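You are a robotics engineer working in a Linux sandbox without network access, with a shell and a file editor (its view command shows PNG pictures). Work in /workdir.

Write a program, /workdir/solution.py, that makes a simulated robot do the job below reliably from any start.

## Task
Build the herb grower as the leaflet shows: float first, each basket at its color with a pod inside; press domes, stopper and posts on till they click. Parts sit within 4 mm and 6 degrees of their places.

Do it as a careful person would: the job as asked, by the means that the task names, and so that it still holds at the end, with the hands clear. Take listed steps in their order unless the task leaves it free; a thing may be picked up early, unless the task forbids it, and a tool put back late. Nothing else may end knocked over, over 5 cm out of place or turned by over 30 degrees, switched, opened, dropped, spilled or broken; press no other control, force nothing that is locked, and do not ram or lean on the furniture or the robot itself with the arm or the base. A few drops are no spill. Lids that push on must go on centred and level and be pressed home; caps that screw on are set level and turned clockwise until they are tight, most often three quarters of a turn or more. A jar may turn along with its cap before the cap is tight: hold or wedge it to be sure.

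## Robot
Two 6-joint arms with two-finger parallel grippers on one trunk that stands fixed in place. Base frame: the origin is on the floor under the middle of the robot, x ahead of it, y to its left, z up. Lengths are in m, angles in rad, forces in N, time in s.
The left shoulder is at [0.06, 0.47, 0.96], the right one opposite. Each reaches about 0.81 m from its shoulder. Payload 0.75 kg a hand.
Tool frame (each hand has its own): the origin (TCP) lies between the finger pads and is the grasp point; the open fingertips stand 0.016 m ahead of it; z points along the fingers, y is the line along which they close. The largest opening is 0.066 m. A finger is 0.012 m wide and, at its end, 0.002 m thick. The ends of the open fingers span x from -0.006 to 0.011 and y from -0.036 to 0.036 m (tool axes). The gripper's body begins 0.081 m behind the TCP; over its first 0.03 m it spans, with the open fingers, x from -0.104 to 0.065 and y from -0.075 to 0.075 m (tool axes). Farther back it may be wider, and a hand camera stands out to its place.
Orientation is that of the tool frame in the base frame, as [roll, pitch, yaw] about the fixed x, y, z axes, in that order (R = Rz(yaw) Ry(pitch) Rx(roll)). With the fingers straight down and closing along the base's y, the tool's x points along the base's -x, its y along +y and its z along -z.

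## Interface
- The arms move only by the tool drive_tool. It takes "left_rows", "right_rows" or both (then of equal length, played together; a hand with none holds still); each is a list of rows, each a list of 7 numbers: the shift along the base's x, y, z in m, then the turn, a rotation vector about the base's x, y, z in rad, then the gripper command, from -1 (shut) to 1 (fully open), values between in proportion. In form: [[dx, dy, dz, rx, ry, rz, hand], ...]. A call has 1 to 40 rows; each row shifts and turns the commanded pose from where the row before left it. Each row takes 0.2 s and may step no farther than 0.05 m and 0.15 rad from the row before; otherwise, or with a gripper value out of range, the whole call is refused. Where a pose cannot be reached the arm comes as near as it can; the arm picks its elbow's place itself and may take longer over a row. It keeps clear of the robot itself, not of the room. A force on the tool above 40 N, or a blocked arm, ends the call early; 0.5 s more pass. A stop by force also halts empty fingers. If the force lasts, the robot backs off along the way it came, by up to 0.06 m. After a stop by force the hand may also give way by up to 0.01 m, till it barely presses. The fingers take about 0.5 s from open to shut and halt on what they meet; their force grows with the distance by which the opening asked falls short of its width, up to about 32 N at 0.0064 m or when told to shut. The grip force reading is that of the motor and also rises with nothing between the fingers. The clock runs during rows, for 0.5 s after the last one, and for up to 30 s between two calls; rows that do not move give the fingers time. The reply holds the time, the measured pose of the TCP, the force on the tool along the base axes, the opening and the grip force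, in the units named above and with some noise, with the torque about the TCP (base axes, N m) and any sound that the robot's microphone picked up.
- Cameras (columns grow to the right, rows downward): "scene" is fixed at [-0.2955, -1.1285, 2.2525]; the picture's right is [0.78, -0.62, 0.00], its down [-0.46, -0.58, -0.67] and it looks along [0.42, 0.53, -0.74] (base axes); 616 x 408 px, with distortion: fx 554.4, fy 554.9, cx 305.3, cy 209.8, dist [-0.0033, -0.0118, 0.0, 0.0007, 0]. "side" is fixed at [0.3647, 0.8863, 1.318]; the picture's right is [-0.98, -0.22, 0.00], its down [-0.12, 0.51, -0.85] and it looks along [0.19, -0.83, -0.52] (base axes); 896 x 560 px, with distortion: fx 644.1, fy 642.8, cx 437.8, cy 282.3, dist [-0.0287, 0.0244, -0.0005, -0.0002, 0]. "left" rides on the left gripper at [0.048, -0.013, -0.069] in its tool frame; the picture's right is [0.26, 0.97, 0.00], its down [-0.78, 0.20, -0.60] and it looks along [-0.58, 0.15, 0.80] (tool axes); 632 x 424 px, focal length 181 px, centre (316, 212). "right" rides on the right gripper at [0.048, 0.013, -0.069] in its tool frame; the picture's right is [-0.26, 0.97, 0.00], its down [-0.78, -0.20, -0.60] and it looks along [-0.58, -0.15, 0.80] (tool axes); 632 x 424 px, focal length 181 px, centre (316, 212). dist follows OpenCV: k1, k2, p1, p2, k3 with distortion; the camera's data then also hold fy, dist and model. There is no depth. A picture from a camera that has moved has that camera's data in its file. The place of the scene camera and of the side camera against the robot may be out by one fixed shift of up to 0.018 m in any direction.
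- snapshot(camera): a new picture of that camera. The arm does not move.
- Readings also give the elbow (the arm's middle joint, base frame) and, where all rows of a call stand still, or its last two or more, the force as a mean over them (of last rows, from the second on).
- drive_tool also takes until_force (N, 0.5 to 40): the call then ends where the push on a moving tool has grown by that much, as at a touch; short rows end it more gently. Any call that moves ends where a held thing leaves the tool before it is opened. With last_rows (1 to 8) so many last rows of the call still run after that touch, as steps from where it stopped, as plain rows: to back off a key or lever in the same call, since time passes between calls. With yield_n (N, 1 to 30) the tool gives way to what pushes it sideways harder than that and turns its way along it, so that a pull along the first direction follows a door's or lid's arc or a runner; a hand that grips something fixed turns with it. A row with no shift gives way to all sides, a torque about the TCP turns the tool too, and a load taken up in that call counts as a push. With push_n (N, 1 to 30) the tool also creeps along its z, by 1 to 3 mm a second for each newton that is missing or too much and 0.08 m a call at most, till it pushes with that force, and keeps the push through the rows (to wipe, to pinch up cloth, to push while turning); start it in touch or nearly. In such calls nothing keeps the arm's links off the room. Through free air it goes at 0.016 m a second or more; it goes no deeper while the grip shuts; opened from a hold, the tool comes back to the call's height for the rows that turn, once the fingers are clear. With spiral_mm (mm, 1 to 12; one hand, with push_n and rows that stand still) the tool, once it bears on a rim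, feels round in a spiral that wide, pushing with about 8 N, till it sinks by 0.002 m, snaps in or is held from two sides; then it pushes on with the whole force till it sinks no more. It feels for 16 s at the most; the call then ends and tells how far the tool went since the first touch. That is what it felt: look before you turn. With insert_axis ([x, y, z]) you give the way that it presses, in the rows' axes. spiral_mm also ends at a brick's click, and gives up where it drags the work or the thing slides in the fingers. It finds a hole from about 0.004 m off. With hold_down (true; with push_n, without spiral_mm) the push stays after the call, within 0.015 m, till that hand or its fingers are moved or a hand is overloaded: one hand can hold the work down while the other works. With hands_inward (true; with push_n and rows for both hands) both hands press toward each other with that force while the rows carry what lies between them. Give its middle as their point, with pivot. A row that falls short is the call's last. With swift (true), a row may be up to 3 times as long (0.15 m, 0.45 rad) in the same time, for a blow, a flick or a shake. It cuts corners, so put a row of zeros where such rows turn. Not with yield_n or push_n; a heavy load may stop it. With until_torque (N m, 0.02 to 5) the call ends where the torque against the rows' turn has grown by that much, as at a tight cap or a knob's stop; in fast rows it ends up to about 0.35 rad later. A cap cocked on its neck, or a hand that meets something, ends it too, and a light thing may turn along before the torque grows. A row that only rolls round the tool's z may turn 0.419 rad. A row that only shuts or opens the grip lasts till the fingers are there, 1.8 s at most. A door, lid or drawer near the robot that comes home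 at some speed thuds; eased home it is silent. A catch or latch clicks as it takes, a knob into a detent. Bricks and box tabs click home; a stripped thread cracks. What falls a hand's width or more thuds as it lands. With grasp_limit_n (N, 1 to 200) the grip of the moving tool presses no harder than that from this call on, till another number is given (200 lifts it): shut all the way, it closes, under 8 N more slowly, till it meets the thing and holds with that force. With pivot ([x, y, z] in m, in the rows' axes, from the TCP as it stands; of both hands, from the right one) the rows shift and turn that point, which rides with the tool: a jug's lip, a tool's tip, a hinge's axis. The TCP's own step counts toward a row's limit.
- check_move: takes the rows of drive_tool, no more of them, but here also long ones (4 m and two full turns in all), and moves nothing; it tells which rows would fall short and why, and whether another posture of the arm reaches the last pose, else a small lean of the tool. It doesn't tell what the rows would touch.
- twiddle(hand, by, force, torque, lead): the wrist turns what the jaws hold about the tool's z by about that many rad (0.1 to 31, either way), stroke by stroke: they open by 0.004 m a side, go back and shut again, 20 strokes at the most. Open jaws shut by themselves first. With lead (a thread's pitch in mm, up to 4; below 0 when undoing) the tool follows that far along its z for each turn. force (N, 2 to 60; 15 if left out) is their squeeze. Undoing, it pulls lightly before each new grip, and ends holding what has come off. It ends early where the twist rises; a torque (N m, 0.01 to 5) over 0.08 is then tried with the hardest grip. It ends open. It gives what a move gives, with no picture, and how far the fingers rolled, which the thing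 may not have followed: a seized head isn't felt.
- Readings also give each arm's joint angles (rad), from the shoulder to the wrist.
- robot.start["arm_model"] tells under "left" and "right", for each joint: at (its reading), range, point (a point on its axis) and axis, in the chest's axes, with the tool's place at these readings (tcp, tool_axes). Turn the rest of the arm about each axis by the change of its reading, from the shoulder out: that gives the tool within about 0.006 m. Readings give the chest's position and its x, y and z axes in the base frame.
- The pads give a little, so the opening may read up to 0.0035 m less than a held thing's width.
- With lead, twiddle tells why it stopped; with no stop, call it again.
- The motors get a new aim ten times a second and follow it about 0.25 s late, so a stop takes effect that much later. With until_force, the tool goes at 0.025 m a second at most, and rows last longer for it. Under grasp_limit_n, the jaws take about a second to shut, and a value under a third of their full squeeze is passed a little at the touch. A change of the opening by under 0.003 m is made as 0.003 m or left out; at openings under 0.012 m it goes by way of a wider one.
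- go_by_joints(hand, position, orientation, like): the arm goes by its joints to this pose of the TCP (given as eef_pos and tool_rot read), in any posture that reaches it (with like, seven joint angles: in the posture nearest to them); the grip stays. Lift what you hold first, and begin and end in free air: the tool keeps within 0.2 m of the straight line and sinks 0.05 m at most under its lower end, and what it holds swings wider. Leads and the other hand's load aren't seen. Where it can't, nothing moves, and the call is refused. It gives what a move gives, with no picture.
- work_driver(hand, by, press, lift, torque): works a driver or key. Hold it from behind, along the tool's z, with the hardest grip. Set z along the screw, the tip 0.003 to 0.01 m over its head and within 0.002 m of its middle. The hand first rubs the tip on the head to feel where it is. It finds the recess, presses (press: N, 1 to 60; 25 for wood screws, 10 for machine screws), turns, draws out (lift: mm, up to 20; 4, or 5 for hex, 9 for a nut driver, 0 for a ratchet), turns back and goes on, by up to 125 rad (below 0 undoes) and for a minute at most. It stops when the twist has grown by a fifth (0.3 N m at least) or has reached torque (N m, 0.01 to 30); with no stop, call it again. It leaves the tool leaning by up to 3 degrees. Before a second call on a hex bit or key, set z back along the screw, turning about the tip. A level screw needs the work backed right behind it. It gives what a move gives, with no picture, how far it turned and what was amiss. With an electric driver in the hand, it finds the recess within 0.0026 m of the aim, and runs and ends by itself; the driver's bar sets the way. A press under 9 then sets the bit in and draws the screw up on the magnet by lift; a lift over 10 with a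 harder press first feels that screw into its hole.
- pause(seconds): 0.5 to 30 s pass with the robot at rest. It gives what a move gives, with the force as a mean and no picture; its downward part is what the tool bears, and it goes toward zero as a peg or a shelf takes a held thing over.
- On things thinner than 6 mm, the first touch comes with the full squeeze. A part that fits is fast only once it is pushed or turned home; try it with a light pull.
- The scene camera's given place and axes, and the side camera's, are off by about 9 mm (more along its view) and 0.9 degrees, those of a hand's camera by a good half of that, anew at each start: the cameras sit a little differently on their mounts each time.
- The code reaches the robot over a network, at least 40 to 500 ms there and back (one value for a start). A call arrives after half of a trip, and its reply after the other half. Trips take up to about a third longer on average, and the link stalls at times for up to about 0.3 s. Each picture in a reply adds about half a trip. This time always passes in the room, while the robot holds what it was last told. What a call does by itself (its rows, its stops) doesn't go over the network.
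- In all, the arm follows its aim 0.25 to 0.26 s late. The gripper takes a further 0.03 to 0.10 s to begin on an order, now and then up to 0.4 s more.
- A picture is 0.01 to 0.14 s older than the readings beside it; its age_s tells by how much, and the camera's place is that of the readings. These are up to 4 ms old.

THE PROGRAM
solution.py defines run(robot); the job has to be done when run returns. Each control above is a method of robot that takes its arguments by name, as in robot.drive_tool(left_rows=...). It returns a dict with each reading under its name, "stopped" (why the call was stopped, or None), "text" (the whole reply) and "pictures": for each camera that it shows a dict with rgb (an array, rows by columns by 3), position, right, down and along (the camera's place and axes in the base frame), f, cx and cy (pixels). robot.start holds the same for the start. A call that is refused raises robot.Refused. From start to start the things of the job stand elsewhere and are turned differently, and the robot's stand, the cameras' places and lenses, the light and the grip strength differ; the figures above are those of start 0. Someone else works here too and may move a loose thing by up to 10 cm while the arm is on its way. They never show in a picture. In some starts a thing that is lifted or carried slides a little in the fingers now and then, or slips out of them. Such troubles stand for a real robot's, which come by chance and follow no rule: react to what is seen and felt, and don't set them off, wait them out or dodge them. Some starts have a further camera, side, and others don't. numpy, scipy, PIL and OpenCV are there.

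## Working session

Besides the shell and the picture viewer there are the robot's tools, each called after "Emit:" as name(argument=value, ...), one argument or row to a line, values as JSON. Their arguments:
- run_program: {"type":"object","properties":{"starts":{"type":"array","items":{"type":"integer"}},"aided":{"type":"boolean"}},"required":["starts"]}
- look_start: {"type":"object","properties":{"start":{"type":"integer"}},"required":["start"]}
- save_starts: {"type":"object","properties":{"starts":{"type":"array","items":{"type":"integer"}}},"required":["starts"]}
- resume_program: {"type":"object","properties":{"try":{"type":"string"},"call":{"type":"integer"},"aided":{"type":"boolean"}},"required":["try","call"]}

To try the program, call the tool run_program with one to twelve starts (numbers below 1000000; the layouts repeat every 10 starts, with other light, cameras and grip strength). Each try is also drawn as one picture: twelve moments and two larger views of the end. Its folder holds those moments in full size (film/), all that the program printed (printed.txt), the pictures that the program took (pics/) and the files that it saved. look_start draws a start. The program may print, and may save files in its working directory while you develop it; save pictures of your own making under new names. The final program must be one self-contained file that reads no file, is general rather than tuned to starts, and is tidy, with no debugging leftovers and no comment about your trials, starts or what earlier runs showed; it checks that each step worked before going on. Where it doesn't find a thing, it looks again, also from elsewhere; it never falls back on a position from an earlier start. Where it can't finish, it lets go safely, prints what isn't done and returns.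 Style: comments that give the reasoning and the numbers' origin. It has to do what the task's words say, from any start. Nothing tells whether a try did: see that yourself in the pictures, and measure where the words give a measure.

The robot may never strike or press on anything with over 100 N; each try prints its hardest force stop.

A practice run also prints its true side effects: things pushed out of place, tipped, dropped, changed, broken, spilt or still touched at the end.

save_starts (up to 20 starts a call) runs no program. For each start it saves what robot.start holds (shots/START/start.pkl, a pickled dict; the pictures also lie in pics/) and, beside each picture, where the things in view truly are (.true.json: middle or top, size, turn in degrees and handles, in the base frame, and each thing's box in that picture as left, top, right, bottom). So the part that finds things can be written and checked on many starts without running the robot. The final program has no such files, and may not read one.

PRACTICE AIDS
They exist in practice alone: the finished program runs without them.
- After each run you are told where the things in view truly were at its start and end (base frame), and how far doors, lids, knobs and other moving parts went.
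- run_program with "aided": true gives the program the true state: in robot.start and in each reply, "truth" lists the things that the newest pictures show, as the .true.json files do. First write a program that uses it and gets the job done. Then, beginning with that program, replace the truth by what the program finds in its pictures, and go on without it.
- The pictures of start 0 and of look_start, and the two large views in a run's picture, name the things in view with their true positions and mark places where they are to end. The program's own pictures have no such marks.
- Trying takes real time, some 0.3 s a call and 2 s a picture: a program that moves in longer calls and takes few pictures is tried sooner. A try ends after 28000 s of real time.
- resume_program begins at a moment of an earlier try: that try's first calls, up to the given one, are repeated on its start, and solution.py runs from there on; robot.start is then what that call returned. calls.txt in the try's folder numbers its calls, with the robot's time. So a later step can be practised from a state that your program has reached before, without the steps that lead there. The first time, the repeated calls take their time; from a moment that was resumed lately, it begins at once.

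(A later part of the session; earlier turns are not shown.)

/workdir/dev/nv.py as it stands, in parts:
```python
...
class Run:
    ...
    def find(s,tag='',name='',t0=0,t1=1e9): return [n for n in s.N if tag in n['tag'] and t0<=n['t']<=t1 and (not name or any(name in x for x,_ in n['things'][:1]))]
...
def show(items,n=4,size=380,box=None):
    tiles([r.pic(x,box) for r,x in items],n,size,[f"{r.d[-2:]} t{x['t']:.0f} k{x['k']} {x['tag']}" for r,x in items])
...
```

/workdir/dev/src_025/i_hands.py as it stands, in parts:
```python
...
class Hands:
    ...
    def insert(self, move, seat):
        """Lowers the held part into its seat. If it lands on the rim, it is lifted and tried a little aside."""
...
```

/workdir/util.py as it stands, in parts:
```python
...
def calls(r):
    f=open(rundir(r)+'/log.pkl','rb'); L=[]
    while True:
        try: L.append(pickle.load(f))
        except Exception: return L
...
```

```bash
cd /workdir && awk '$1>=130 && $1<=480' runs/025_start452/out.txt | grep -v "^\S* *\[" | cut -c1-175
```

```text
142 locate trough 0.82 0.49 lean 1.3 [577.4   2.9 772.4] [ 1.7 -1.3 -0.4]
142 pull? worst inf 3.76 [-100.   20.    0.    0.    0.   30.]
142 pinch right 2.08 -41.92 [ 49.8 -52.2  62.5]
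148 confirm trough 0.8 1 [-1.2  0.8  0.1] [0.  0.  0.8]
156 down [ 1.   3.3  1.7 12.5 -6.7  1.2] tilt 20.0
159 down [-0.  -0.9 -2.4  1.6  2.3 -4.2] tilt 20.0
162 down [ 1.3  0.4 -0.7  4.4 -3.6  2.4] tilt 20.0
164 shut trough 5.9 5.5 32.7 [ 1.3  0.4 -0.9  5.6 -3.8  0.5]
187 locate trough 0.91 0.74 lean 0.58 [497.8   2.6 770.4] [ 1.5 -1.  -2.4]
187 pull? worst inf 3.14 [-20.  40.   0.   0.   0.   0.]
187 pinch left 0.1 0.05 [-52.4 -52.2  62. ]
201 confirm trough 0.53 1 [-0.6  0.3  0. ] [ 0.   0.  -0.4]
201 TROUBLE the trough is not where it was
210 locate trough 0.73 0.64 lean 0.85 [497.2   2.6 774.1] [ 0.  -0.3  1.3]
210 pull? worst inf 3.39 [-20.  40.   0.   0.   0.   0.]
210 pinch left 0.11 0.15 [-52.4 -52.2  62. ]
220 confirm trough 0.59 1 [-0.5  1.4  0. ] [0.  0.  0.2]
225 down [ 1.6 -0.1 -3.9 -1.4 -6.5  5.4] tilt 0.0
228 down [ 0.1  0.2 -3.1 -2.1 -0.2  3.5] tilt 0.0
231 down [ 0.6 -0.4 -2.3 -4.1 -2.4 -2.3] tilt 0.0
234 down [-0.7  1.6 -5.  -0.7 -1.6 -3. ] tilt 0.0
237 down [ 0.6  0.1 -1.4 -2.8 -5.1 -1.3] tilt 0.0
239 shut trough 5.9 5.5 33.3 [ 0.4  0.4 -1.5  1.3 -3.7  0.3]
257 locate trough 0.77 0.71 lean 0.42 [471.3  34.  773.1] [ 0.  -0.7  0.3]
257 pull? worst 3.36 3.36 [-0. -0.  0.  0.  0.  0.]
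275 locate float 0.94 0.68 lean 0.37 [ 653.2 -191.2  790.7] [-0.2 -0.2  0.5]
275 confirm stopper 0.89 0.88 [-0.1  0.   0. ] [ 0.   0.  -0.2]
275 confirm dome 0.6 1 [-0.8  0.2  0.2] [ 0.   0.  -0.1]
275 confirm dome 0.7 1 [ 0.4  0.3 -0.9] [0.  0.  0.1]
275 pick float right 2.07
279 confirm float 0.87 0.45 [0.2 0.2 0. ] [ 0.   0.  -0.2]
285 down [-1.1  2.5 -1.3  2.7 -1.4  0.3] tilt 20.0
288 down [ 0.3  1.4 -0.9  0.5 -0.3  1.7] tilt 20.0
290 shut float 6.7 7.4 26.2 [ 0.3  1.5 -1.2  0.5 -0.3  1.7]
293 in hand float 0 0.76 0.33 first 0.76 0.33 [0.2 0.1 0.2] [ 0.4 -0.2  0.2] w 6.7
293 picked float askew False False -0.7 0.76
293 place float right True 1.43
299 in hand float 0 0.69 0.22 first 0.69 0.22 [0.1 0.2 0.2] [ 0.6 -0.6  0.3] w 6.7
299 confirm trough 0.91 1 [-0.5  0.4 -1.1] [-0.2 -0.1  0.1]
304 above (0, 0) [-0.4  0.4 41.3  2.6 -1.5  1.5] tilt 20.58
306 lower 28.0 27.33 [-0.7  0.3 27.3  1.  -1.1  0.4] [-0.8, -1.4, 2.9]
307 lower 20.25 20.92 [ 0.1 -1.  20.9  2.7 -1.9  3.4] [1.9, 2.0, 5.2]
309 lower 12.5 13.07 [-0.7  0.4 13.1  2.2 -2.5  0.3] [2.5, 1.0, 3.4]
311 lower 4.75 4.12 [-1.5  0.2  4.1 -0.5  2.3  1.7] [-3.0, -1.8, 4.8]
312 lower -3.0 2.09 [-0.1  0.8  2.   6.9 -3.3 -4.3] [2.8, 1.5, 9.5]
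312 short 2.09 [-0.1  0.8  2.   6.9 -3.3 -4.3]
325 confirm trough 0.89 1 [-0.3 -0.3  0.2] [-0.1 -0.5  0. ]
325 confirm float 0.94 0.33 [-0.   0.8  1.5] [-0.5 -0.  -0.7]
325 seated? float [-0.1  1.2  1.2] 0.46 [0.2 0.1]
325 ===== deck
341 locate deck 0.86 0.67 lean 0.46 [626.5 392.7 763.6] [-0.3  0.1 -0.1]
341 pick deck left 1.39
346 confirm deck 0.92 1 [-0.2 -0.1  0. ] [ 0.  0. -0.]
352 down [ 1.6  0.5  1.8 -2.2 -9.8 -1.3] tilt 10.0
355 down [-0.5  0.5 -3.  -3.5 -4.3 -1.8] tilt 10.0
358 down [-2.2 -0.4 -2.4  1.   4.4 -0.6] tilt 10.0
361 down [ 0.1 -0.4 -1.5 -0.8 -2.9 -3.2] tilt 10.0
363 shut deck 16.9 18.5 33.1 [-1.1 -0.2 -1.4  0.5  1.8 -2.4]
365 in hand deck 0 0.9 0.48 first 0.9 0.48 [-0.1  1.  -0.1] [-0.1 -0.7  0. ] w 16.9
365 picked deck askew False False -1.6 0.9
365 place deck left True 1.06
376 in hand deck 0 0.93 0.68 first 0.93 0.68 [-0.3  0.2  0.4] [ 0.   0.2 -0. ] w 16.9
376 confirm trough 0.82 1 [ 0.2 -0.2 -0.1] [-0.  -0.  -0.1]
381 above (0, 0) [ 0.3  0.1 34.5  0.5  2.9  0.5] tilt 10.51
383 lower 22.0 22.89 [ 1.3  0.2 22.6  2.8 -1.3  0.5] [1.8, -0.8, 3.0]
385 lower 13.67 14.27 [-0.1  0.7 14.3 -0.7 -1.5  5.7] [1.1, -0.2, 4.2]
386 lower 5.33 4.06 [-0.5  0.5  3.7  3.5  1.1 -4.6] [-9.1, 9.6, 1.7]
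388 lower -3.0 0.84 [ 0.3 -0.6  0.8 -0.6 -2.1 -3.6] [-14.5, 15.1, 5.4]
398 rub [ 1.  -0.5  0.4 -2.9 -3.1  1.9]
400 lower -4.0 0.9 [ 1.  -0.3  0.3 -6.8 -6.3  2. ] [-11.7, 12.2, 5.2]
400 in hand deck 0 0.93 0.71 first 0.93 0.71 [-0.4  0.2 -0.3] [ 0.  -0.   0.1] w 16.9
400 short 1.48 [ 1.  -0.3  0.3 -6.8 -6.3  2. ]
415 confirm trough 0.65 1 [1.5 0.2 0.9] [-0.2  0.3 -0. ]
415 confirm deck 0.9 1 [ 0.7 -0.3  2.3] [-0.3 -0.4  0. ]
415 seated? deck [-1.  -0.6  1.4] 0.51 [0.9 0.9]
415 ===== red basket
431 locate red basket 0.94 0.89 lean 0.29 [ 587.6 -394.6  782.9] [ 0.  -0.5  0.3]
431 confirm green basket 0.94 0.81 [ 0.  -0.2  1. ] [ 0.   0.  -1.1]
431 confirm pod 0.86 0.56 [1.1 0.4 0.8] [ 0.   0.  -0.4]
431 confirm pod 0.82 0.51 [ 0.5 -0.4 -0.9] [ 0.   0.  -0.2]
431 confirm pod 0.87 0.59 [-0.2 -0.7  0.7] [ 0.   0.  -0.2]
431 pick red basket right 1.19
441 confirm red basket 0.87 0.69 [-0.   0.3  0. ] [ 0.   0.  -1.5]
447 down [ 0.2  0.9  0.6  1.6 -2.2 -1.6] tilt 10.0
449 shut red basket 34.4 34.8 10.1 [-0.   0.   0.1 -1.2 -1.2 -4.5]
452 in hand red basket 0 0.86 0.69 first 0.86 0.69 [ 0.2 -0.   0.3] [ 0.2 -2.5  0.2] w 34.4
452 picked red basket askew False False -0.4 0.86
452 place red basket right True 1.08
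472 in hand red basket 0 0.86 0.6 first 0.86 0.6 [ 0.3 -0.   0.1] [ 0.6 -1.9  0.2] w 34.4
472 confirm deck 0.95 1 [-0.2 -0.8 -1.2] [0.1 0.4 0. ]
479 above (0, 0) [ 1.6  0.4 49.1  1.4 -5.   2.8] tilt 11.9
```

```bash
cd /workdir && awk '$1>=2090 && $1<=2830' runs/025_start456/out.txt | grep -v "^\S* *\[" | cut -c1-150
```

```text
2095 ===== post
2104 seated? post [-0.3  0.1  1.4] 0.0 [0. 0.]
2104 confirm large tray 0.85 1 [-0.2 -0.1  0.7] [ 0.  0. -0.]
2104 find post False 1.97 0.82 [472.1 421.4 747.9] [ 0.3 -0.2 57.3]
2104 pick post left 1.28
2115 confirm post 0.83 0.3 [-0.4  0.1 -0. ] [-0.1 -0.1 -0.2]
2120 down [-0.8 -0.1  0.9  2.6 -3.3  1.5] tilt 9.84
2121 shut post 13.2 14.8 33.0 [-0.7  0.   0.8  2.6 -4.3  1.6]
2124 in hand post 1 1.81 0.73 0.03 [0.6 0.8 0.1] w 13.2
2124 picked post askew False False -1.6 0.73
2124 place post left True 1.48
2145 in hand post 2 1.77 0.76 -0.04 [0.6 1.4 0.1] w 13.2
2145 confirm deck 0.77 1 [ 0.  0. -0.] [-0.   0.   0.3]
2145 confirm trough 0.87 1 [-0.4  0.6  0. ] [-0.   0.  -0.3]
2153 above (0, 0) [  1.8   3.6  28.5  -2.  -11.    4.9] tilt 8.51
2155 lower 12.0 28.02 [  5.    2.6  27.8  -9.1 -37.    3. ] [11.4, -1.8, 19.4]
2157 lower 12.0 27.74 [  4.2   4.   27.5  -5.2 -34.    3.1] [-7.5, 3.7, 13.0]
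2157 short 27.74 [  4.2   4.   27.5  -5.2 -34.    3.1]
2158 stuck? 4.55
2172 confirm deck 0.94 1 [ 0.1  0.5 -0. ] [ 0.  -0.1 -0.1]
2172 find post False 1.52 0.58 [634.2 321.1 776.1] [-1.6  0.9 57.3]
2172 seated? post [0.7 1.2 3.3] 1.85 [-0.1  0.5]
2180 confirm post 0.51 0.3 [ 1.  -0.6  0. ] [0.6 0.7 0.2]
2189 down [ 1.7 -0.4  3.8 -1.9 -1.4 -1.2] tilt 15.75
2192 down [ 2.5  0.4  3.1 -2.6 -7.5  4.5] tilt 15.75
2195 down [  2.8  -0.6   7.6  -4.9 -10.9  -1.8] tilt 15.75
2198 down [  3.2  -0.2   7.   -2.9 -13.7  -1.5] tilt 15.75
2202 down [ 1.2  0.3  0.3  0.8 -2.2 -2.5] tilt 15.75
2204 shut post 0.0 8.4 22.8 [ 2.4  0.7  4.7 -2.5 -8.1 -2.3]
2208 TROUBLE the fingers did not close well on the post
2215 confirm deck 0.94 1 [ 0.1 -0.   0.2] [-0.  0.  0.]
2215 seated? post [-0.   0.3  0.8] 0.0 [0. 0.]
2215 find post False 1.42 0.55 [635.3 319.7 775.8] [ 2.7 -1.6 57.2]
2215 TROUBLE the post does not click
2228 seated? post [-0.   0.3  0.8] 0.0 [0. 0.]
2228 find post False 1.6 0.61 [635.1 320.5 776.6] [ 0.9  2.7 57.2]
2228 seated? post [1.6 0.7 3.6] 2.84 [0.7 0.3]
2242 confirm deck 0.95 1 [-0.  -0.1 -0.2] [ 0.1 -0.   0. ]
2242 seated? post [-0.   0.3  0.8] 0.0 [0. 0.]
2242 find post False 1.61 0.56 [633.6 319.1 775.8] [ 5.9  5.1 56.8]
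2242 TROUBLE the post does not click
2255 seated? post [-0.   0.3  0.8] 0.0 [0. 0.]
2255 find post False 1.56 0.57 [633.6 319.2 776.5] [ 6.   5.  56.8]
2255 seated? post [ 0.2 -0.7  3.5] 7.85 [ 2.  -0.3]
2268 confirm deck 0.94 1 [ 0.2  0.1 -0. ] [0.1 0.  0. ]
2268 seated? post [-0.   0.3  0.8] 0.0 [0. 0.]
2268 find post False 1.63 0.58 [633.7 319.8 776.4] [ 6.   4.5 56.8]
2268 seated? post [ 0.2 -0.3  3.3] 7.48 [ 1.9 -0.4]
2276 confirm post 0.61 0.3 [ 2.2 -0.   0.1] [ 0.   0.8 -1.5]
2285 down [ 0.3 -1.1  1.1 -3.  -2.  -1. ] tilt 19.97
2287 shut post 0.0 8.4 25.7 [ 0.3 -1.1  1.  -3.  -2.  -1. ]
2291 TROUBLE the fingers did not close well on the post
2298 confirm deck 0.89 1 [0.6 0.1 0.4] [-0. -0. -0.]
2298 seated? post [-0.   0.3  0.8] 0.0 [0. 0.]
2298 find post False 1.51 0.56 [633.8 320.3 776.2] [ 6.4 -2.9 56.9]
2298 TROUBLE the post does not click
2311 seated? post [-0.   0.3  0.8] 0.0 [0. 0.]
2311 find post False 1.57 0.54 [635.  321.3 776.5] [ 3.1  1.2 57.2]
2328 seated? post [-0.   0.3  0.8] 0.0 [0. 0.]
2328 confirm large tray 0.92 1 [ 0.4  0.6 -1. ] [0. 0. 0.]
2328 find post False 1.49 0.51 [633.3 320.4 775.3] [-2.3 -4.4 57.1]
2328 find post True 1.24 0.65 [446.7 181.8 757.3] [38.3 42.6 -1.5]
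2434 seated? post [-0.5 -0.3  1.8] 0.0 [0. 0.]
2434 confirm large tray 0.91 1 [-0.2 -0.4  0.3] [ 0.   0.  -0.1]
2434 find post False 1.33 0.53 [633.1 319.3 776. ] [-5.3 -1.2 57. ]
2434 find post True 1.16 0.75 [396.8 458.7 761.2] [56.8  7.1 -2.2]
2434 TROUBLE the post is nowhere to be seen
2479 seated? post [-0.2  0.1  1.4] 0.0 [0. 0.]
2479 find post False 1.52 0.53 [634.9 318.9 776.5] [ 5.6 -3.4 56.9]
2496 seated? post [-0.2  0.1  1.4] 0.0 [0. 0.]
2496 confirm large tray 0.86 1 [ 0.2  0.3 -0.5] [0. 0. 0.]
2496 find post False 1.52 0.54 [473.3 421.8 746.4] [ 7.2  1.5 56.8]
2496 find post True 1.28 0.69 [435.8 167.8 757.2] [37.5 43.3 -0.7]
2599 seated? post [-0.5 -0.2  1.9] 0.0 [0. 0.]
2599 confirm large tray 0.89 1 [-0.1 -0.3  0.4] [ 0.  0. -0.]
2599 find post False 1.12 0.54 [634.7 319.2 776.3] [-5.1 -5.4 56.8]
2599 find post True 1.43 0.71 [412.3 461.3 759.9] [57.1  4.  -1.3]
2641 seated? post [-0.4  0.2  1.5] 0.0 [0. 0.]
2641 confirm large tray 0.89 1 [-0.3 -0.4  0.3] [ 0.   0.  -0.1]
2641 find post False 1.05 0.43 [472.7 422.  749.4] [-1.7 -4.6 57.1]
2641 find post True 1.04 0.74 [414.5 494.3 755.1] [57.1  4.6 -0.4]
2641 improvise post [12.  1. -2.  9. -0.  0. -4. 66.] -1.2
2641 pick post left 10
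2655 confirm post 0.61 0.3 [-0.1  2.6  0.1] [0.  0.  0.8]
2664 down [  0.8  -0.3  -6.7   2.4  -0.  -12.7] tilt 0.24
2667 down [  0.1  -0.4  -6.4  -1.8   0.  -21.2] tilt 0.24
2670 down [ -0.5  -0.2  -6.7   0.7   1.  -22.4] tilt 0.24
2673 down [ -0.4  -0.1  -6.7   2.    4.  -18.9] tilt 0.24
2676 down [ 0.4  0.1 -0.  -0.6  1.   9.2] tilt 0.24
2678 shut post 39.7 0 33.0 [-0.7  0.6 -0.2  1.8  4.   6. ]
2682 TROUBLE the fingers did not close well on the post
2690 seated? post [0.1 0.7 1.2] 0.0 [0. 0.]
2690 confirm large tray 0.89 1 [0.3 0.2 0. ] [0. 0. 0.]
2690 find post False 1.47 0.52 [472.6 421.5 748.6] [-0.6 -0.6 57.3]
2690 find post True 0.85 0.37 [416.3 463.4 746.4] [56.8  7.2  0.4]
2706 seated? post [-0.2  0.5  1.2] 0.0 [0. 0.]
2706 confirm large tray 0.88 1 [0.2 0.2 0.4] [0.  0.  0.1]
2706 find post False 1.16 0.6 [633.9 319.6 776. ] [-4.6  6.5 56.7]
2706 find post True 0.5 0.42 [474.6 483.6 749.6] [55.9 12.6  0.6]
2814 seated? post [-0.5  0.2  0.8] 0.0 [0. 0.]
2814 confirm large tray 0.91 1 [-0.   0.1 -0.9] [0. 0. 0.]
2814 find post False 1.35 0.51 [633.9 319.6 774.5] [ 2.   0.1 57.3]
2814 find post True 0.74 0.54 [491.2 476.9 754.1] [55.6 13.9  0.4]
2814 TROUBLE the post is nowhere to be seen
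```

```bash
cd /workdir/dev && awk '$1>=2120 && $1<=2175' ../runs/025_start456/out.txt | cut -c1-200; cat > t456.py <<'EOF'
from nv import *
r=Run('025_start456')
show([(r,x) for x in r.find('','',2110,2216)][:9],3,600)
EOF
python t456.py
```

```text
2120 down [-0.8 -0.1  0.9  2.6 -3.3  1.5] tilt 9.84
2121 shut post 13.2 14.8 33.0 [-0.7  0.   0.8  2.6 -4.3  1.6]
2124 in hand post 1 1.81 0.73 0.03 [0.6 0.8 0.1] w 13.2
2124   [217] held
2124 picked post askew False False -1.6 0.73
2124 place post left True 1.48
2140   [218] backdrop
2145 in hand post 2 1.77 0.76 -0.04 [0.6 1.4 0.1] w 13.2
2145   [219] held
2145 confirm deck 0.77 1 [ 0.  0. -0.] [-0.   0.   0.3]
2145 confirm trough 0.87 1 [-0.4  0.6  0. ] [-0.   0.  -0.3]
2145   [219] line up
2153 above (0, 0) [  1.8   3.6  28.5  -2.  -11.    4.9] tilt 8.51
2155 lower 12.0 28.02 [  5.    2.6  27.8  -9.1 -37.    3. ] [11.4, -1.8, 19.4]
2157 lower 12.0 27.74 [  4.2   4.   27.5  -5.2 -34.    3.1] [-7.5, 3.7, 13.0]
2157 short 27.74 [  4.2   4.   27.5  -5.2 -34.    3.1]
2158 stuck? 4.55
2172 confirm deck 0.94 1 [ 0.1  0.5 -0. ] [ 0.  -0.1 -0.1]
2172 find post False 1.52 0.58 [634.2 321.1 776.1] [-1.6  0.9 57.3]
2172   [221] measure
2172   [221] measure
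2172 seated? post [0.7 1.2 3.3] 1.85 [-0.1  0.5]
```

View /workdir/v/a.png

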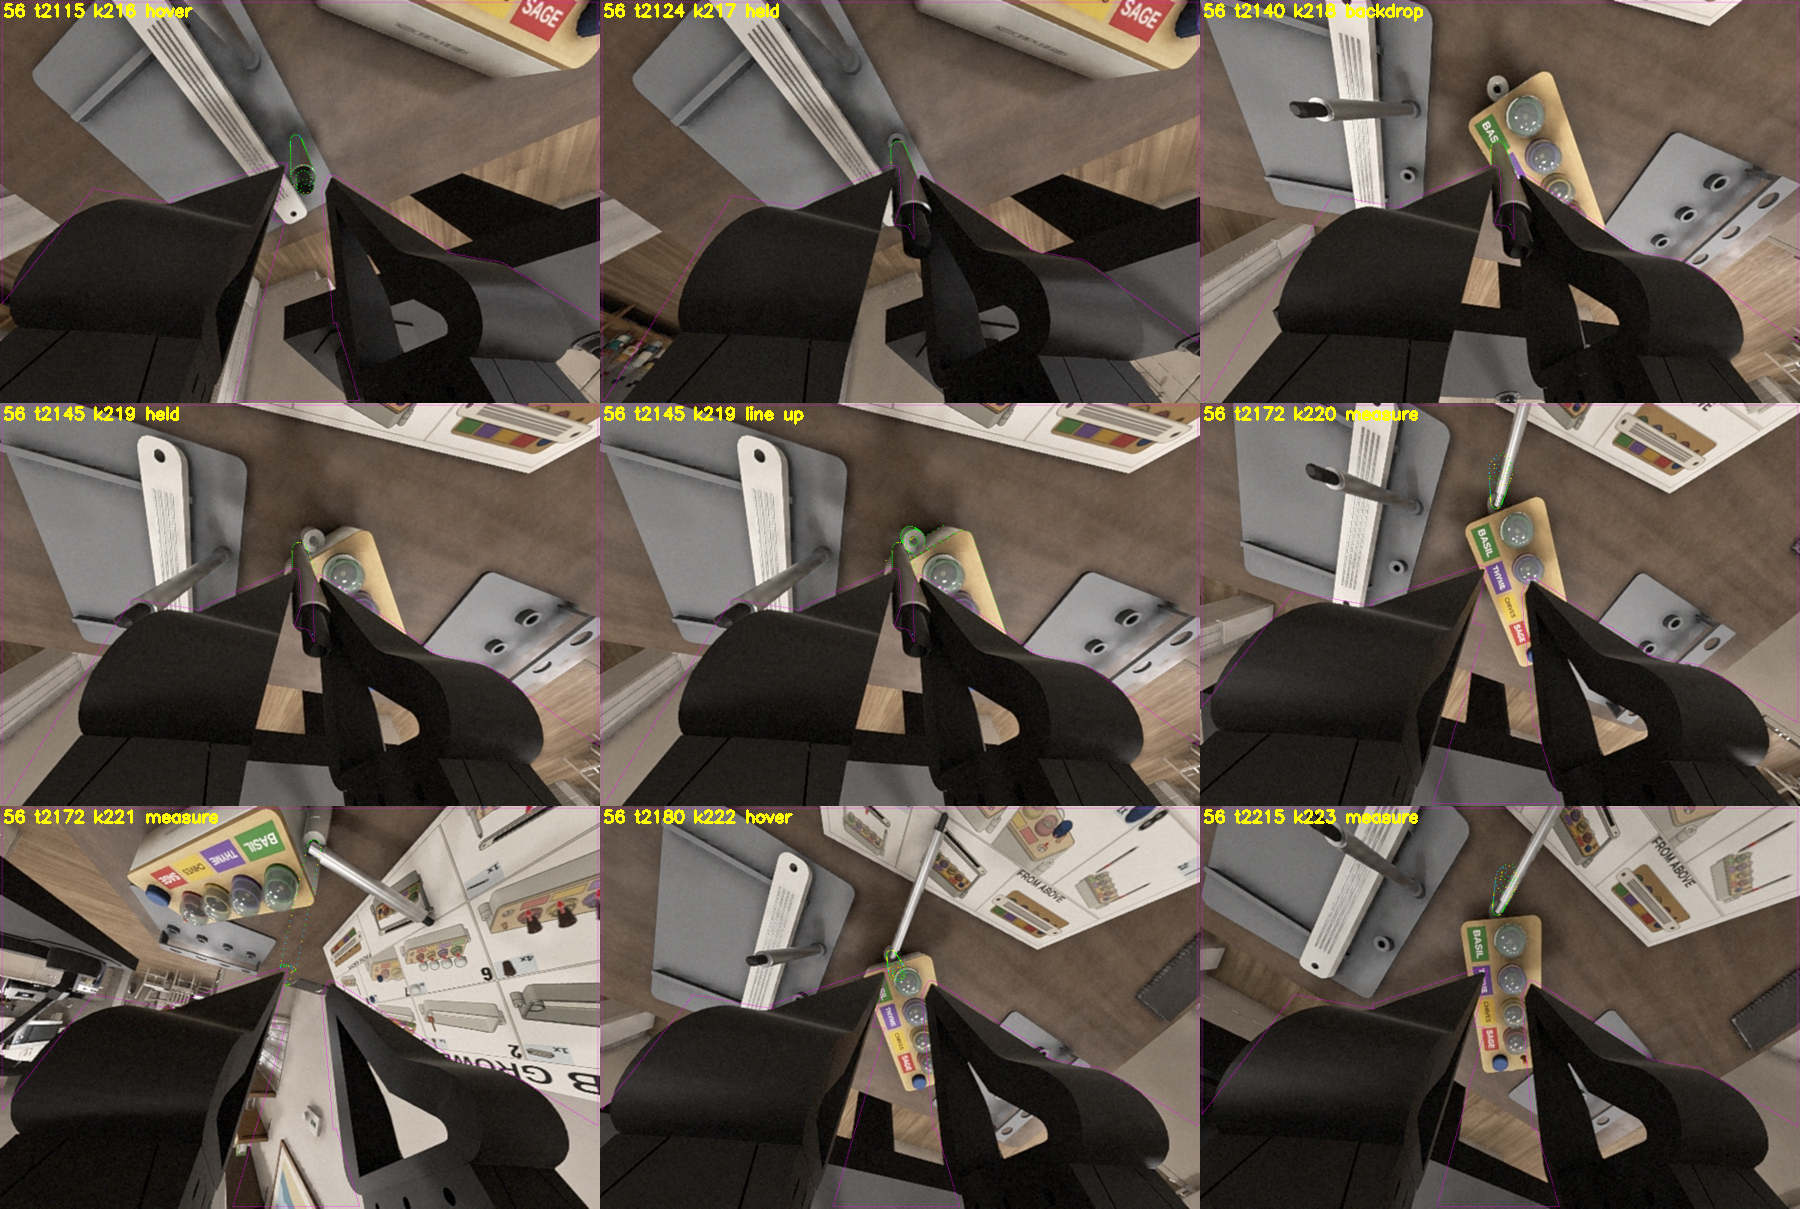

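```bash
cd /workdir && grep -h -B1 "stuck?" runs/01[5-9]*/out.txt runs/02*/out.txt | grep -v "^--" | paste - - | awk '{print $3, $NF}' | tr '\n' ';'; echo; awk '$1>=480 && $1<=1230' runs/025_start452/out.txt | grep -v "^\S* *\[" | grep -v " down \| confirm dome\| confirm pod\|confirm stopper" | cut -c1-140 | awk '$1<560 || $1>860'; cat dev/tr.py | head -30
```

```text
12.16 13.3;12.1 12.61;12.06 12.3;18.26 12.3;15.56 11.62;12.66 11.44;17.07 14.04;27.74 4.55;
481 lower 37.0 37.66 [ 1.   0.3 37.7  2.3 -1.3  0.8] [0.7, 1.5, 4.6]
483 lower 29.0 29.45 [ 0.1 -0.2 29.4  1.3  0.5  0.9] [2.3, 1.4, 4.2]
484 lower 21.0 20.36 [-0.5 -1.  20.4  3.6  0.9 -3.7] [0.6, 0.0, 3.9]
486 lower 13.0 12.99 [-0.8  0.  13.  -1.1  0.5 -5.5] [-10.6, -12.9, 2.7]
488 lower 5.0 4.54 [-1.3 -0.5  4.5  3.4 -7.5  1.4] [2.2, 4.4, 5.1]
489 lower -3.0 -0.02 [-0.2  0.7 -0.1  7.4 -3.9  3.2] [-10.5, -13.1, 4.7]
489 short -0.02 [-0.2  0.7 -0.1  7.4 -3.9  3.2]
503 confirm deck 0.95 1 [ 0.1  0.5 -0.2] [0.1 0.2 0. ]
503 confirm red basket 0.95 0.71 [0.5 1.6 0.2] [-0.2 -0.  -2.6]
503 seated? red basket [0.5 1.  0.5] 0.22 [0.1 0.1]
503 ===== green basket
514 locate green basket 0.9 0.72 lean 0.49 [ 663.6 -394.3  782.2] [ 0.2  0.1 -0.5]
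514 confirm yellow basket 0.95 0.75 [-0.3  0.3  0.6] [ 0.   0.  -0.9]
514 pick green basket right 5.84
521 confirm green basket 0.92 0.72 [-0.1  0.1 -0.1] [ 0.   0.  -1.4]
532 shut green basket 34.0 34.8 9.5 [-0.8  1.2 -1.5  7.7 -2.2  2.3]
534 in hand green basket 0 0.88 0.72 first 0.88 0.72 [-0.3 -0.1 -0.2] [0.1 0.2 0. ] w 34.0
534 picked green basket askew False False -0.8 0.88
534 place green basket right False 5.29
542 in hand green basket 0 0.9 0.84 first 0.9 0.84 [-0.3 -0.1 -0.1] [0.1 0.4 0. ] w 34.0
546 lower 3.0 3.36 [-0.2 -0.5  3.4 -3.4 -1.2 -1.9] [0.5, -0.3, 4.9]
548 lower -2.5 -0.27 [ 0.   2.5 -0.3  3.8 -3.2  6.8] [-16.6, -16.0, 1.9]
554 confirm green basket 0.94 0.79 [-0.8  0.3  0. ] [-0.  -0.  -1.5]
554 pick green basket left 3.81
877 shut pod 23.4 24.5 6.6 [ 0.1  0.5  0.2  3.2 -4.3  5. ]
880 in hand pod 0 0.82 0.67 first 0.82 0.67 [0.2 0.1 0.2] [ 0. -0.  0.] w 23.4
880 picked pod askew False False -1.1 0.82
880 place pod right False 6.1
894 in hand pod 0 0.81 0.47 first 0.81 0.47 [0.2 0.1 0.2] [-0.1  0.   0. ] w 23.4
899 lower 3.0 4.5 [ 2.7  0.5  4.5 -2.1 -2.8  2.8] [-19.0, -15.6, 2.0]
900 lower -2.5 0.41 [ 1.2  0.1  0.4  1.4 -1.7  1.4] [15.6, 13.0, -6.0]
906 pick pod left 4.56
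922 locate pod 0.9 0.57 lean 1.31 [572.5  -5.1 765. ] [0.3 0.5 1.7]
922 pick pod left 3.88
942    ! 399 heard: thud
959 shut pod 23.8 24.5 4.5 [ 0.5 -1.4  1.1 -4.6 -3.7 -2.7]
962 in hand pod 0 0.78 0.44 first 0.78 0.44 [ 0.2 -0.1  0.3] [-0. -0. -0.] w 23.8
962 picked pod askew False False -0.7 0.78
962 place pod left True 2.18
978 in hand pod 0 0.83 0.53 first 0.83 0.53 [ 0.1 -0.1  0.2] [-0.  0.  0.] w 23.8
978 confirm deck 0.41 1 [-1.3 -0.9  0.7] [-0.3  0.3 -0.2]
978 TROUBLE the trough is not where it was
991 locate deck 0.73 0.54 lean 2.18 [467.3  35.5 814.2] [-3.2  1.4  3.4]
991 place pod left True 2.18
1002 in hand pod 0 0.85 0.45 first 0.85 0.45 [ 0.2 -0.1  0.3] [-0. -0.  0.] w 23.8
1002 confirm deck 0.88 1 [-1.5 -1.2  0.5] [-0.3  0.6  0. ]
1002 confirm green basket 0.86 0.73 [-0.1  0.4 -0.1] [-0.9  2.5 -1.3]
1008 above (0, 0) [ 0.5  0.4 35.8 -3.7 -3.5  1.2] tilt 29.7
1010 lower 23.0 23.44 [-0.9  1.1 23.4 -1.1  1.5  2.9] [3.0, -1.1, 4.6]
1012 lower 0 0.56 [-0.8  0.1  0.6  0.8  3.5 -0.4] [2.9, -0.2, 4.8]
1012 short 0.56 [-0.8  0.1  0.6  0.8  3.5 -0.4]
1025 confirm deck 0.78 1 [1.1 1.8 1.5] [0.6 0.9 0.1]
1025 seated? pod [ 1.6  0.4 -0. ] 0.47 [-0.1 -0.2]
1025 ===== pod in the purple basket
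1040 locate pod 0.91 0.67 lean 1.42 [ 587.  -324.7  772.9] [-0.2 -0.2 -0.4]
1040 pick pod right 3.85
1066 shut pod 23.6 24.5 8.3 [-1.1  0.7 -2.   3.8 -3.5  3. ]
1068 in hand pod 0 0.92 0.78 first 0.92 0.78 [-1.2  0.  -1.1] [-0.5  0.3  0.4] w 23.6
1068 picked pod askew False False -0.9 0.92
1068 place pod right True 3.12
1076 in hand pod 0 0.87 0.82 first 0.87 0.82 [-1.2  0.  -1. ] [-0.6  0.1  0.4] w 23.6
1076 confirm deck 0.8 1 [-0.7 -1.4 -0. ] [ 0.   0.1 -0.1]
1076 confirm purple basket 0.94 0.8 [-0.4  0.3 -0. ] [ 0.7  0.6 -2. ]
1082 above (0, 0) [ 0.3 -0.6 36.   1.5 -2.3  1.4] tilt 35.19
1084 lower 23.0 19.8 [ 0.8 -1.7 19.8 -6.8 -1.8 -2.3] [-10.4, -14.2, 1.0]
1086 lower 0 -1.43 [ 0.4  0.7 -1.4  3.1 -0.4 -1.7] [0.7, 2.0, 4.5]
1086 short -1.43 [ 0.4  0.7 -1.4  3.1 -0.4 -1.7]
1098 confirm deck 0.87 1 [ 0.1 -0.  -0.2] [ 0.1  0.4 -0. ]
1104 confirm deck 0.86 1 [-0.1  0.8 -1.2] [ 0.2  0.6 -0.1]
1104 locate pod 0.89 0.37 lean 1.06 [493.6  77.1 801.3] [ 1.9  1.1 -1.7]
1104 seated? pod [ 4.5 -1.3  0.7] 0.0 [0. 0.]
1104 ===== pod in the yellow basket
1117 locate pod 0.89 0.65 lean 0.79 [ 631.4 -316.2  772.6] [ 0.2  0.3 -0.6]
1117 pick pod right 2.02
1136 shut pod 23.9 24.5 5.6 [-1.5 -0.6 -2.  -1.2  3.9 -1.4]
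1138 in hand pod 0 0.82 0.62 first 0.82 0.62 [0.1 0.1 0.3] [-0.5  0.1 -0.1] w 23.9
1138 picked pod askew False False -0.6 0.82
1138 place pod right True 1.82
1154 in hand pod 0 0.8 0.46 first 0.8 0.46 [ 0.2 -0.   0.1] [-0.5  0.1 -0.1] w 23.9
1154 confirm deck 0.95 1 [ 0.3  0.1 -0.4] [0.2 0.2 0. ]
1154 confirm yellow basket 0.9 0.85 [0.8 0.3 0. ] [-1.2  0.4 -0.4]
1161 above (0, 0) [-0.5  0.  34.2 -1.2  5.4  3.3] tilt 20.1
1162 lower 23.0 23.92 [ 0.8 -0.8 23.9  4.2 -6.3 -2.8] [3.3, 3.0, 4.5]
1165 lower 0 1.42 [ 0.1 -0.1  1.4  4.7  1.1 -1.7] [1.9, 2.2, 4.1]
1165 short 1.42 [ 0.1 -0.1  1.4  4.7  1.1 -1.7]
1178 confirm deck 0.92 1 [-0.2 -0.   0.3] [-0.2  0.2 -0. ]
1178 seated? pod [ 1.7 -0.4 -4.2] 0.62 [-0.  -0.3]
1178 ===== pod in the red basket
1187 locate pod 0.94 0.68 lean 1.69 [ 765.1 -338.2  773.4] [ 0.  -0.1 -0.2]
1187 pick pod right 4.72
1202 shut pod 23.8 24.5 5.7 [-0.8  0.3 -2.1  3.5  1.6  1.7]
1205 in hand pod 0 0.91 0.78 first 0.91 0.78 [-0.2  0.  -0.3] [-0.6  0.3  0.4] w 23.8
1205 picked pod askew False False -0.7 0.91
1205 place pod right True 2.76
1211 in hand pod 0 0.91 0.71 first 0.91 0.71 [-0.2 -0.  -0.4] [-0.6  0.5  0.4] w 23.8
1211 confirm deck 0.93 1 [ 0.1  0.7 -1. ] [ 0.  -0.   0.1]
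1211 confirm red basket 0.39 0.0 [-0.1 -0.4 -0.2] [ 4.2 -4.3  0.1]
1211 TROUBLE the red basket is not in its place
1225 locate deck 0.95 0.62 lean 2.43 [466.4  35.8 814.2] [ 0.2 -0.5  3.4]
1225 place pod right True 2.77
1230 in hand pod 0 0.91 0.69 first 0.91 0.69 [-0.1  0.  -0.3] [-0.5  0.4  0.4] w 23.8
1230 confirm deck 0.85 1 [ 0.2 -0.   0.9] [ 0.1  0.6 -0.1]
1230 confirm red basket 0.38 0.0 [0.2 0.1 0. ] [0. 0. 0.]
1230 TROUBLE the red basket is not in its place
# trace: out.txt lines interleaved with the truth of a thing relative to a base. tr.py RUN t0 t1 thing base [grep]
import sys,re; sys.path.insert(0,'/workdir'); import util, numpy as np
def trace(run,t0,t1,name,base,pat='',near=None):
    d='/workdir/runs/'+run; L=util.calls(d); t=0; T={}
    for nm,kw,rep in L:
        t=rep.get('time_s',t)
        if rep.get('truth'): T[round(t)]=rep['truth']
    for l in open(d+'/out.txt'):
        m=re.match(r'(\d+) ',l)
        if not m or not t0<=int(m[1])<=t1 or not re.search(pat,l): continue
        tr=T.get(int(m[1]),[]); B=[x for x in tr if base in x['name']]; A=[x for x in tr if name in x['name']]; s=''
        if A and B:
            a,b=min(((a,b) for a in A for b in B),key=lambda p:np.linalg.norm(np.subtract(p[0]['centre'],p[1]['centre'])+(1 if near is None else 0)*0)) if near is None else (min(A,key=lambda a:np.linalg.norm(np.subtract(a['centre'][:2],near))),B[0])
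            y=np.radians(b['yaw']); v=np.subtract(a['centre'],b['centre'])*1000; c,sn=np.cos(y),np.sin(y)
            s=f"TRUE {c*v[0]+sn*v[1]:.1f} {-sn*v[0]+c*v[1]:.1f} {v[2]:.0f} yaw {(a['yaw']-b['yaw']+180)%360-180:.0f} tilt {a['tilt']} z{[round(z*1000) for z in a['foot_top_z']]}" if name in('deck','lamp') else f"TRUE {v.round()} tilt {a['tilt']} at {np.round(np.array(a['centre'])*1000)}"
        print(l.strip()[:125],' ',s)
if __name__=='__main__':
    a=sys.argv; trace(a[1],int(a[2]),int(a[3]),a[4],a[5],a[6] if len(a)>6 else '',eval(a[7]) if len(a)>7 else None)
```

```bash
cd /workdir && awk '$1>=905 && $1<=965' runs/025_start452/out.txt | cut -c1-250; python - <<'EOF'
import sys; sys.path.insert(0,'/workdir'); import util, numpy as np
np.set_printoptions(precision=2,suppress=True,linewidth=200)
L=util.calls('/workdir/runs/025_start452'); t=0
for k,(nm,kw,rep) in enumerate(L):
    t=rep.get('time_s',t)
    if 905<=t<=962:
        rows=kw.get('left_rows') if kw else None
        print(k,t,nm,list(kw or {}),len(rows or []),rep.get('left_eef_pos'),np.array(rep.get('left_joint angles',[0])), rep.get('stopped'))
        for x in rep.get('truth') or []:
            if 'red' in x['name'] or 'deck' in x['name']: print('      ',x['name'],x['centre'],x['tilt'],x['yaw'])
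EOF
```

```text
906 confirm pod 0.86 0.43 [-0.   1.9  0. ] [-0.  -0.  -0.1]
906   [91] set down
906 pick pod left 4.56
922 locate pod 0.9 0.57 lean 1.31 [572.5  -5.1 765. ] [0.3 0.5 1.7]
922   [93] inspect
922   [93] inspect
922 pick pod left 3.88
929 confirm pod 0.82 0.26 [ 0.2 -0.2  0. ] [0. 0. 0.]
929   [94] hover
935 down [-0.4  1.3 -1.9 13.5  7.  -3.4] tilt 30.0
938 down [-2.1  0.9 -6.4  3.8 10.4 -1.3] tilt 30.0
942    ! 399 heard: thud
942 down [ -1.7  -0.8  -2.3   4.6   4.5 -10.1] tilt 30.0
944 down [-2.   1.4 -6.9  1.9  2.9  0.3] tilt 30.0
947 down [-1.7  0.5 -6.4 -4.4 -0.3 -1.7] tilt 30.0
951 down [-1.1  1.1 -5.8  7.4  6.   1.5] tilt 30.0
954 down [-2.7  1.3 -5.   5.5 11.2  0.4] tilt 30.0
957 down [ 0.8 -1.   0.2 -4.6 -6.9 -2. ] tilt 30.0
959 shut pod 23.8 24.5 4.5 [ 0.5 -1.4  1.1 -4.6 -3.7 -2.7]
962 in hand pod 0 0.78 0.44 first 0.78 0.44 [ 0.2 -0.1  0.3] [-0. -0. -0.] w 23.8
962   [95] held
962 picked pod askew False False -0.7 0.78
962 place pod left True 2.18
384 906.1 drive_tool ['right_rows'] 0 [0.2767, 0.5494, 1.0812] [-0.4  -0.41  0.    1.91  0.06  1.66 -0.13] None
       planting deck [0.467, 0.031, 0.807] 0 -109.0
       red seed basket [0.457, -0.024, 0.801] 0 -86.0
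385 906.1 snapshot ['camera'] 0 None [0] None
       planting deck [0.467, 0.031, 0.807] 0 -109.0
       red seed basket [0.457, -0.024, 0.801] 0 -86.0
386 912.3 drive_tool ['right_rows'] 0 [0.2767, 0.5494, 1.0812] [-0.4  -0.41  0.    1.91  0.06  1.66 -0.13] None
       planting deck [0.467, 0.031, 0.807] 0 -109.0
       red seed basket [0.457, -0.024, 0.801] 0 -86.0
387 917.6 drive_tool ['left_rows'] 22 [0.5501, 0.0188, 0.8795] [ 0.77  0.92  0.    0.78 -0.11  0.96  0.28] None
       planting deck [0.467, 0.031, 0.807] 0 -109.0
       red seed basket [0.457, -0.024, 0.801] 0 -86.0
388 917.6 snapshot ['camera'] 0 None [0] None
       planting deck [0.467, 0.031, 0.807] 0 -109.0
       red seed basket [0.457, -0.024, 0.801] 0 -86.0
389 921.8 drive_tool ['left_rows'] 14 [0.583, 0.0541, 0.8748] [ 0.47  1.09  0.    0.6   0.81  1.16 -1.35] None
       planting deck [0.467, 0.031, 0.807] 0 -109.0
       red seed basket [0.457, -0.024, 0.801] 0 -86.0
390 921.8 snapshot ['camera'] 0 None [0] None
       planting deck [0.467, 0.031, 0.807] 0 -109.0
       red seed basket [0.457, -0.024, 0.801] 0 -86.0
391 928.9 drive_tool ['left_rows'] 23 [0.5646, 0.0047, 0.8361] [ 0.77  1.11  0.    0.55 -0.09  1.   -2.88] None
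       planting deck [0.467, 0.031, 0.807] 0 -109.0
       red seed basket [0.457, -0.024, 0.801] 0 -86.0
392 928.9 snapshot ['camera'] 0 None [0] None
       planting deck [0.467, 0.031, 0.807] 0 -109.0
       red seed basket [0.457, -0.024, 0.801] 0 -86.0
393 931.5 drive_tool ['left_rows'] 6 [0.5647, 0.0033, 0.8092] [ 0.77  1.14  0.    0.58 -0.1   0.94 -2.87] None
       planting deck [0.467, 0.031, 0.807] 0 -109.0
       red seed basket [0.457, -0.024, 0.801] 0 -86.0
394 933.3 drive_tool ['left_rows'] 5 [0.5653, 0.0024, 0.7908] [ 0.77  1.17  0.    0.59 -0.1   0.9  -2.86] None
       planting deck [0.467, 0.031, 0.807] 0 -109.0
       red seed basket [0.457, -0.024, 0.801] 0 -86.0
395 935.4 drive_tool ['left_rows'] 4 [0.566, 0.0024, 0.7905] [ 0.77  1.17  0.    0.6  -0.11  0.88 -2.85] None
       planting deck [0.467, 0.031, 0.807] 0 -109.0
       red seed basket [0.457, -0.024, 0.801] 0 -86.0
396 936.9 drive_tool ['left_rows'] 3 [0.5661, 0.0036, 0.7905] [ 0.77  1.17  0.    0.58 -0.11  0.9  -2.86] None
       planting deck [0.467, 0.031, 0.807] 0 -109.0
       red seed basket [0.457, -0.024, 0.801] 0 -86.0
397 938.5 drive_tool ['left_rows'] 4 [0.5675, 0.0027, 0.7949] [ 0.77  1.17  0.    0.57 -0.11  0.91 -2.86] None
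       planting deck [0.467, 0.031, 0.807] 0 -109.0
       red seed basket [0.457, -0.024, 0.801] 0 -86.0
398 939.9 drive_tool ['left_rows'] 3 [0.5671, 0.0037, 0.7919] [ 0.77  1.17  0.    0.59 -0.11  0.89 -2.85] None
       planting deck [0.462, 0.033, 0.811] 2 -112.0
       red seed basket [0.42, -0.003, 0.882] 46 -136.0
399 941.5 drive_tool ['left_rows'] 4 [0.5671, 0.0044, 0.7909] [ 0.77  1.17  0.    0.59 -0.12  0.89 -2.85] None
       planting deck [0.462, 0.033, 0.811] 2 -112.0
       red seed basket [0.221, -0.03, 0.063] 77 -42.0
400 942.7 drive_tool ['left_rows'] 2 [0.5667, 0.0023, 0.7913] [ 0.77  1.18  0.    0.56 -0.1   0.91 -2.87] None
       planting deck [0.462, 0.033, 0.811] 2 -112.0
       red seed basket [0.221, -0.03, 0.063] 77 -42.0
401 944.4 drive_tool ['left_rows'] 4 [0.5673, 0.002, 0.7955] [ 0.77  1.18  0.    0.55 -0.1   0.93 -2.87] None
       planting deck [0.462, 0.033, 0.811] 2 -112.0
       red seed basket [0.221, -0.03, 0.063] 77 -42.0
402 945.8 drive_tool ['left_rows'] 3 [0.5662, 0.0034, 0.7903] [ 0.77  1.18  0.    0.56 -0.11  0.92 -2.87] None
       planting deck [0.462, 0.033, 0.811] 2 -112.0
       red seed basket [0.221, -0.03, 0.063] 77 -42.0
403 947.4 drive_tool ['left_rows'] 4 [0.567, 0.0029, 0.795] [ 0.77  1.18  0.    0.55 -0.11  0.93 -2.87] None
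       planting deck [0.462, 0.033, 0.811] 2 -112.0
       red seed basket [0.221, -0.03, 0.063] 77 -42.0
404 949.0 drive_tool ['left_rows'] 3 [0.5652, 0.0033, 0.7888] [ 0.77  1.17  0.    0.59 -0.1   0.89 -2.87] None
       planting deck [0.462, 0.033, 0.811] 2 -112.0
       red seed basket [0.221, -0.03, 0.063] 77 -42.0
405 950.6 drive_tool ['left_rows'] 4 [0.5665, 0.0025, 0.7944] [ 0.77  1.17  0.    0.58 -0.11  0.9  -2.86] None
       planting deck [0.462, 0.033, 0.811] 2 -112.0
       red seed basket [0.221, -0.03, 0.063] 77 -42.0
406 952.0 drive_tool ['left_rows'] 3 [0.5671, 0.0029, 0.7921] [ 0.77  1.17  0.    0.58 -0.11  0.9  -2.86] None
       planting deck [0.462, 0.033, 0.811] 2 -112.0
       red seed basket [0.221, -0.03, 0.063] 77 -42.0
407 953.6 drive_tool ['left_rows'] 4 [0.5681, 0.0023, 0.7935] [ 0.77  1.18  0.    0.57 -0.11  0.9  -2.86] None
       planting deck [0.462, 0.033, 0.811] 2 -112.0
       red seed basket [0.221, -0.03, 0.063] 77 -42.0
408 955.2 drive_tool ['left_rows'] 3 [0.565, 0.0042, 0.7881] [ 0.77  1.18  0.    0.59 -0.11  0.9  -2.86] None
       planting deck [0.462, 0.033, 0.811] 2 -112.0
       red seed basket [0.221, -0.03, 0.063] 77 -42.0
409 956.8 drive_tool ['left_rows'] 4 [0.5645, 0.0045, 0.7885] [ 0.77  1.18  0.    0.58 -0.11  0.91 -2.86] None
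       planting deck [0.462, 0.033, 0.811] 2 -112.0
       red seed basket [0.221, -0.03, 0.063] 77 -42.0
410 959.1 drive_tool ['left_rows', 'grasp_limit_n'] 4 [0.5649, 0.0049, 0.7875] [ 0.77  1.17  0.    0.59 -0.11  0.9  -2.86] None
       planting deck [0.462, 0.033, 0.81] 3 -112.0
       red seed basket [0.221, -0.03, 0.063] 77 -42.0
411 961.5 drive_tool ['left_rows'] 8 [0.5651, 0.0047, 0.8465] [ 0.77  1.1   0.    0.55 -0.1   1.01 -2.88] None
       planting deck [0.462, 0.033, 0.81] 3 -112.0
       red seed basket [0.221, -0.03, 0.063] 77 -42.0
412 961.5 snapshot ['camera'] 0 None [0] None
       planting deck [0.462, 0.033, 0.81] 3 -112.0
       red seed basket [0.221, -0.03, 0.063] 77 -42.0
```

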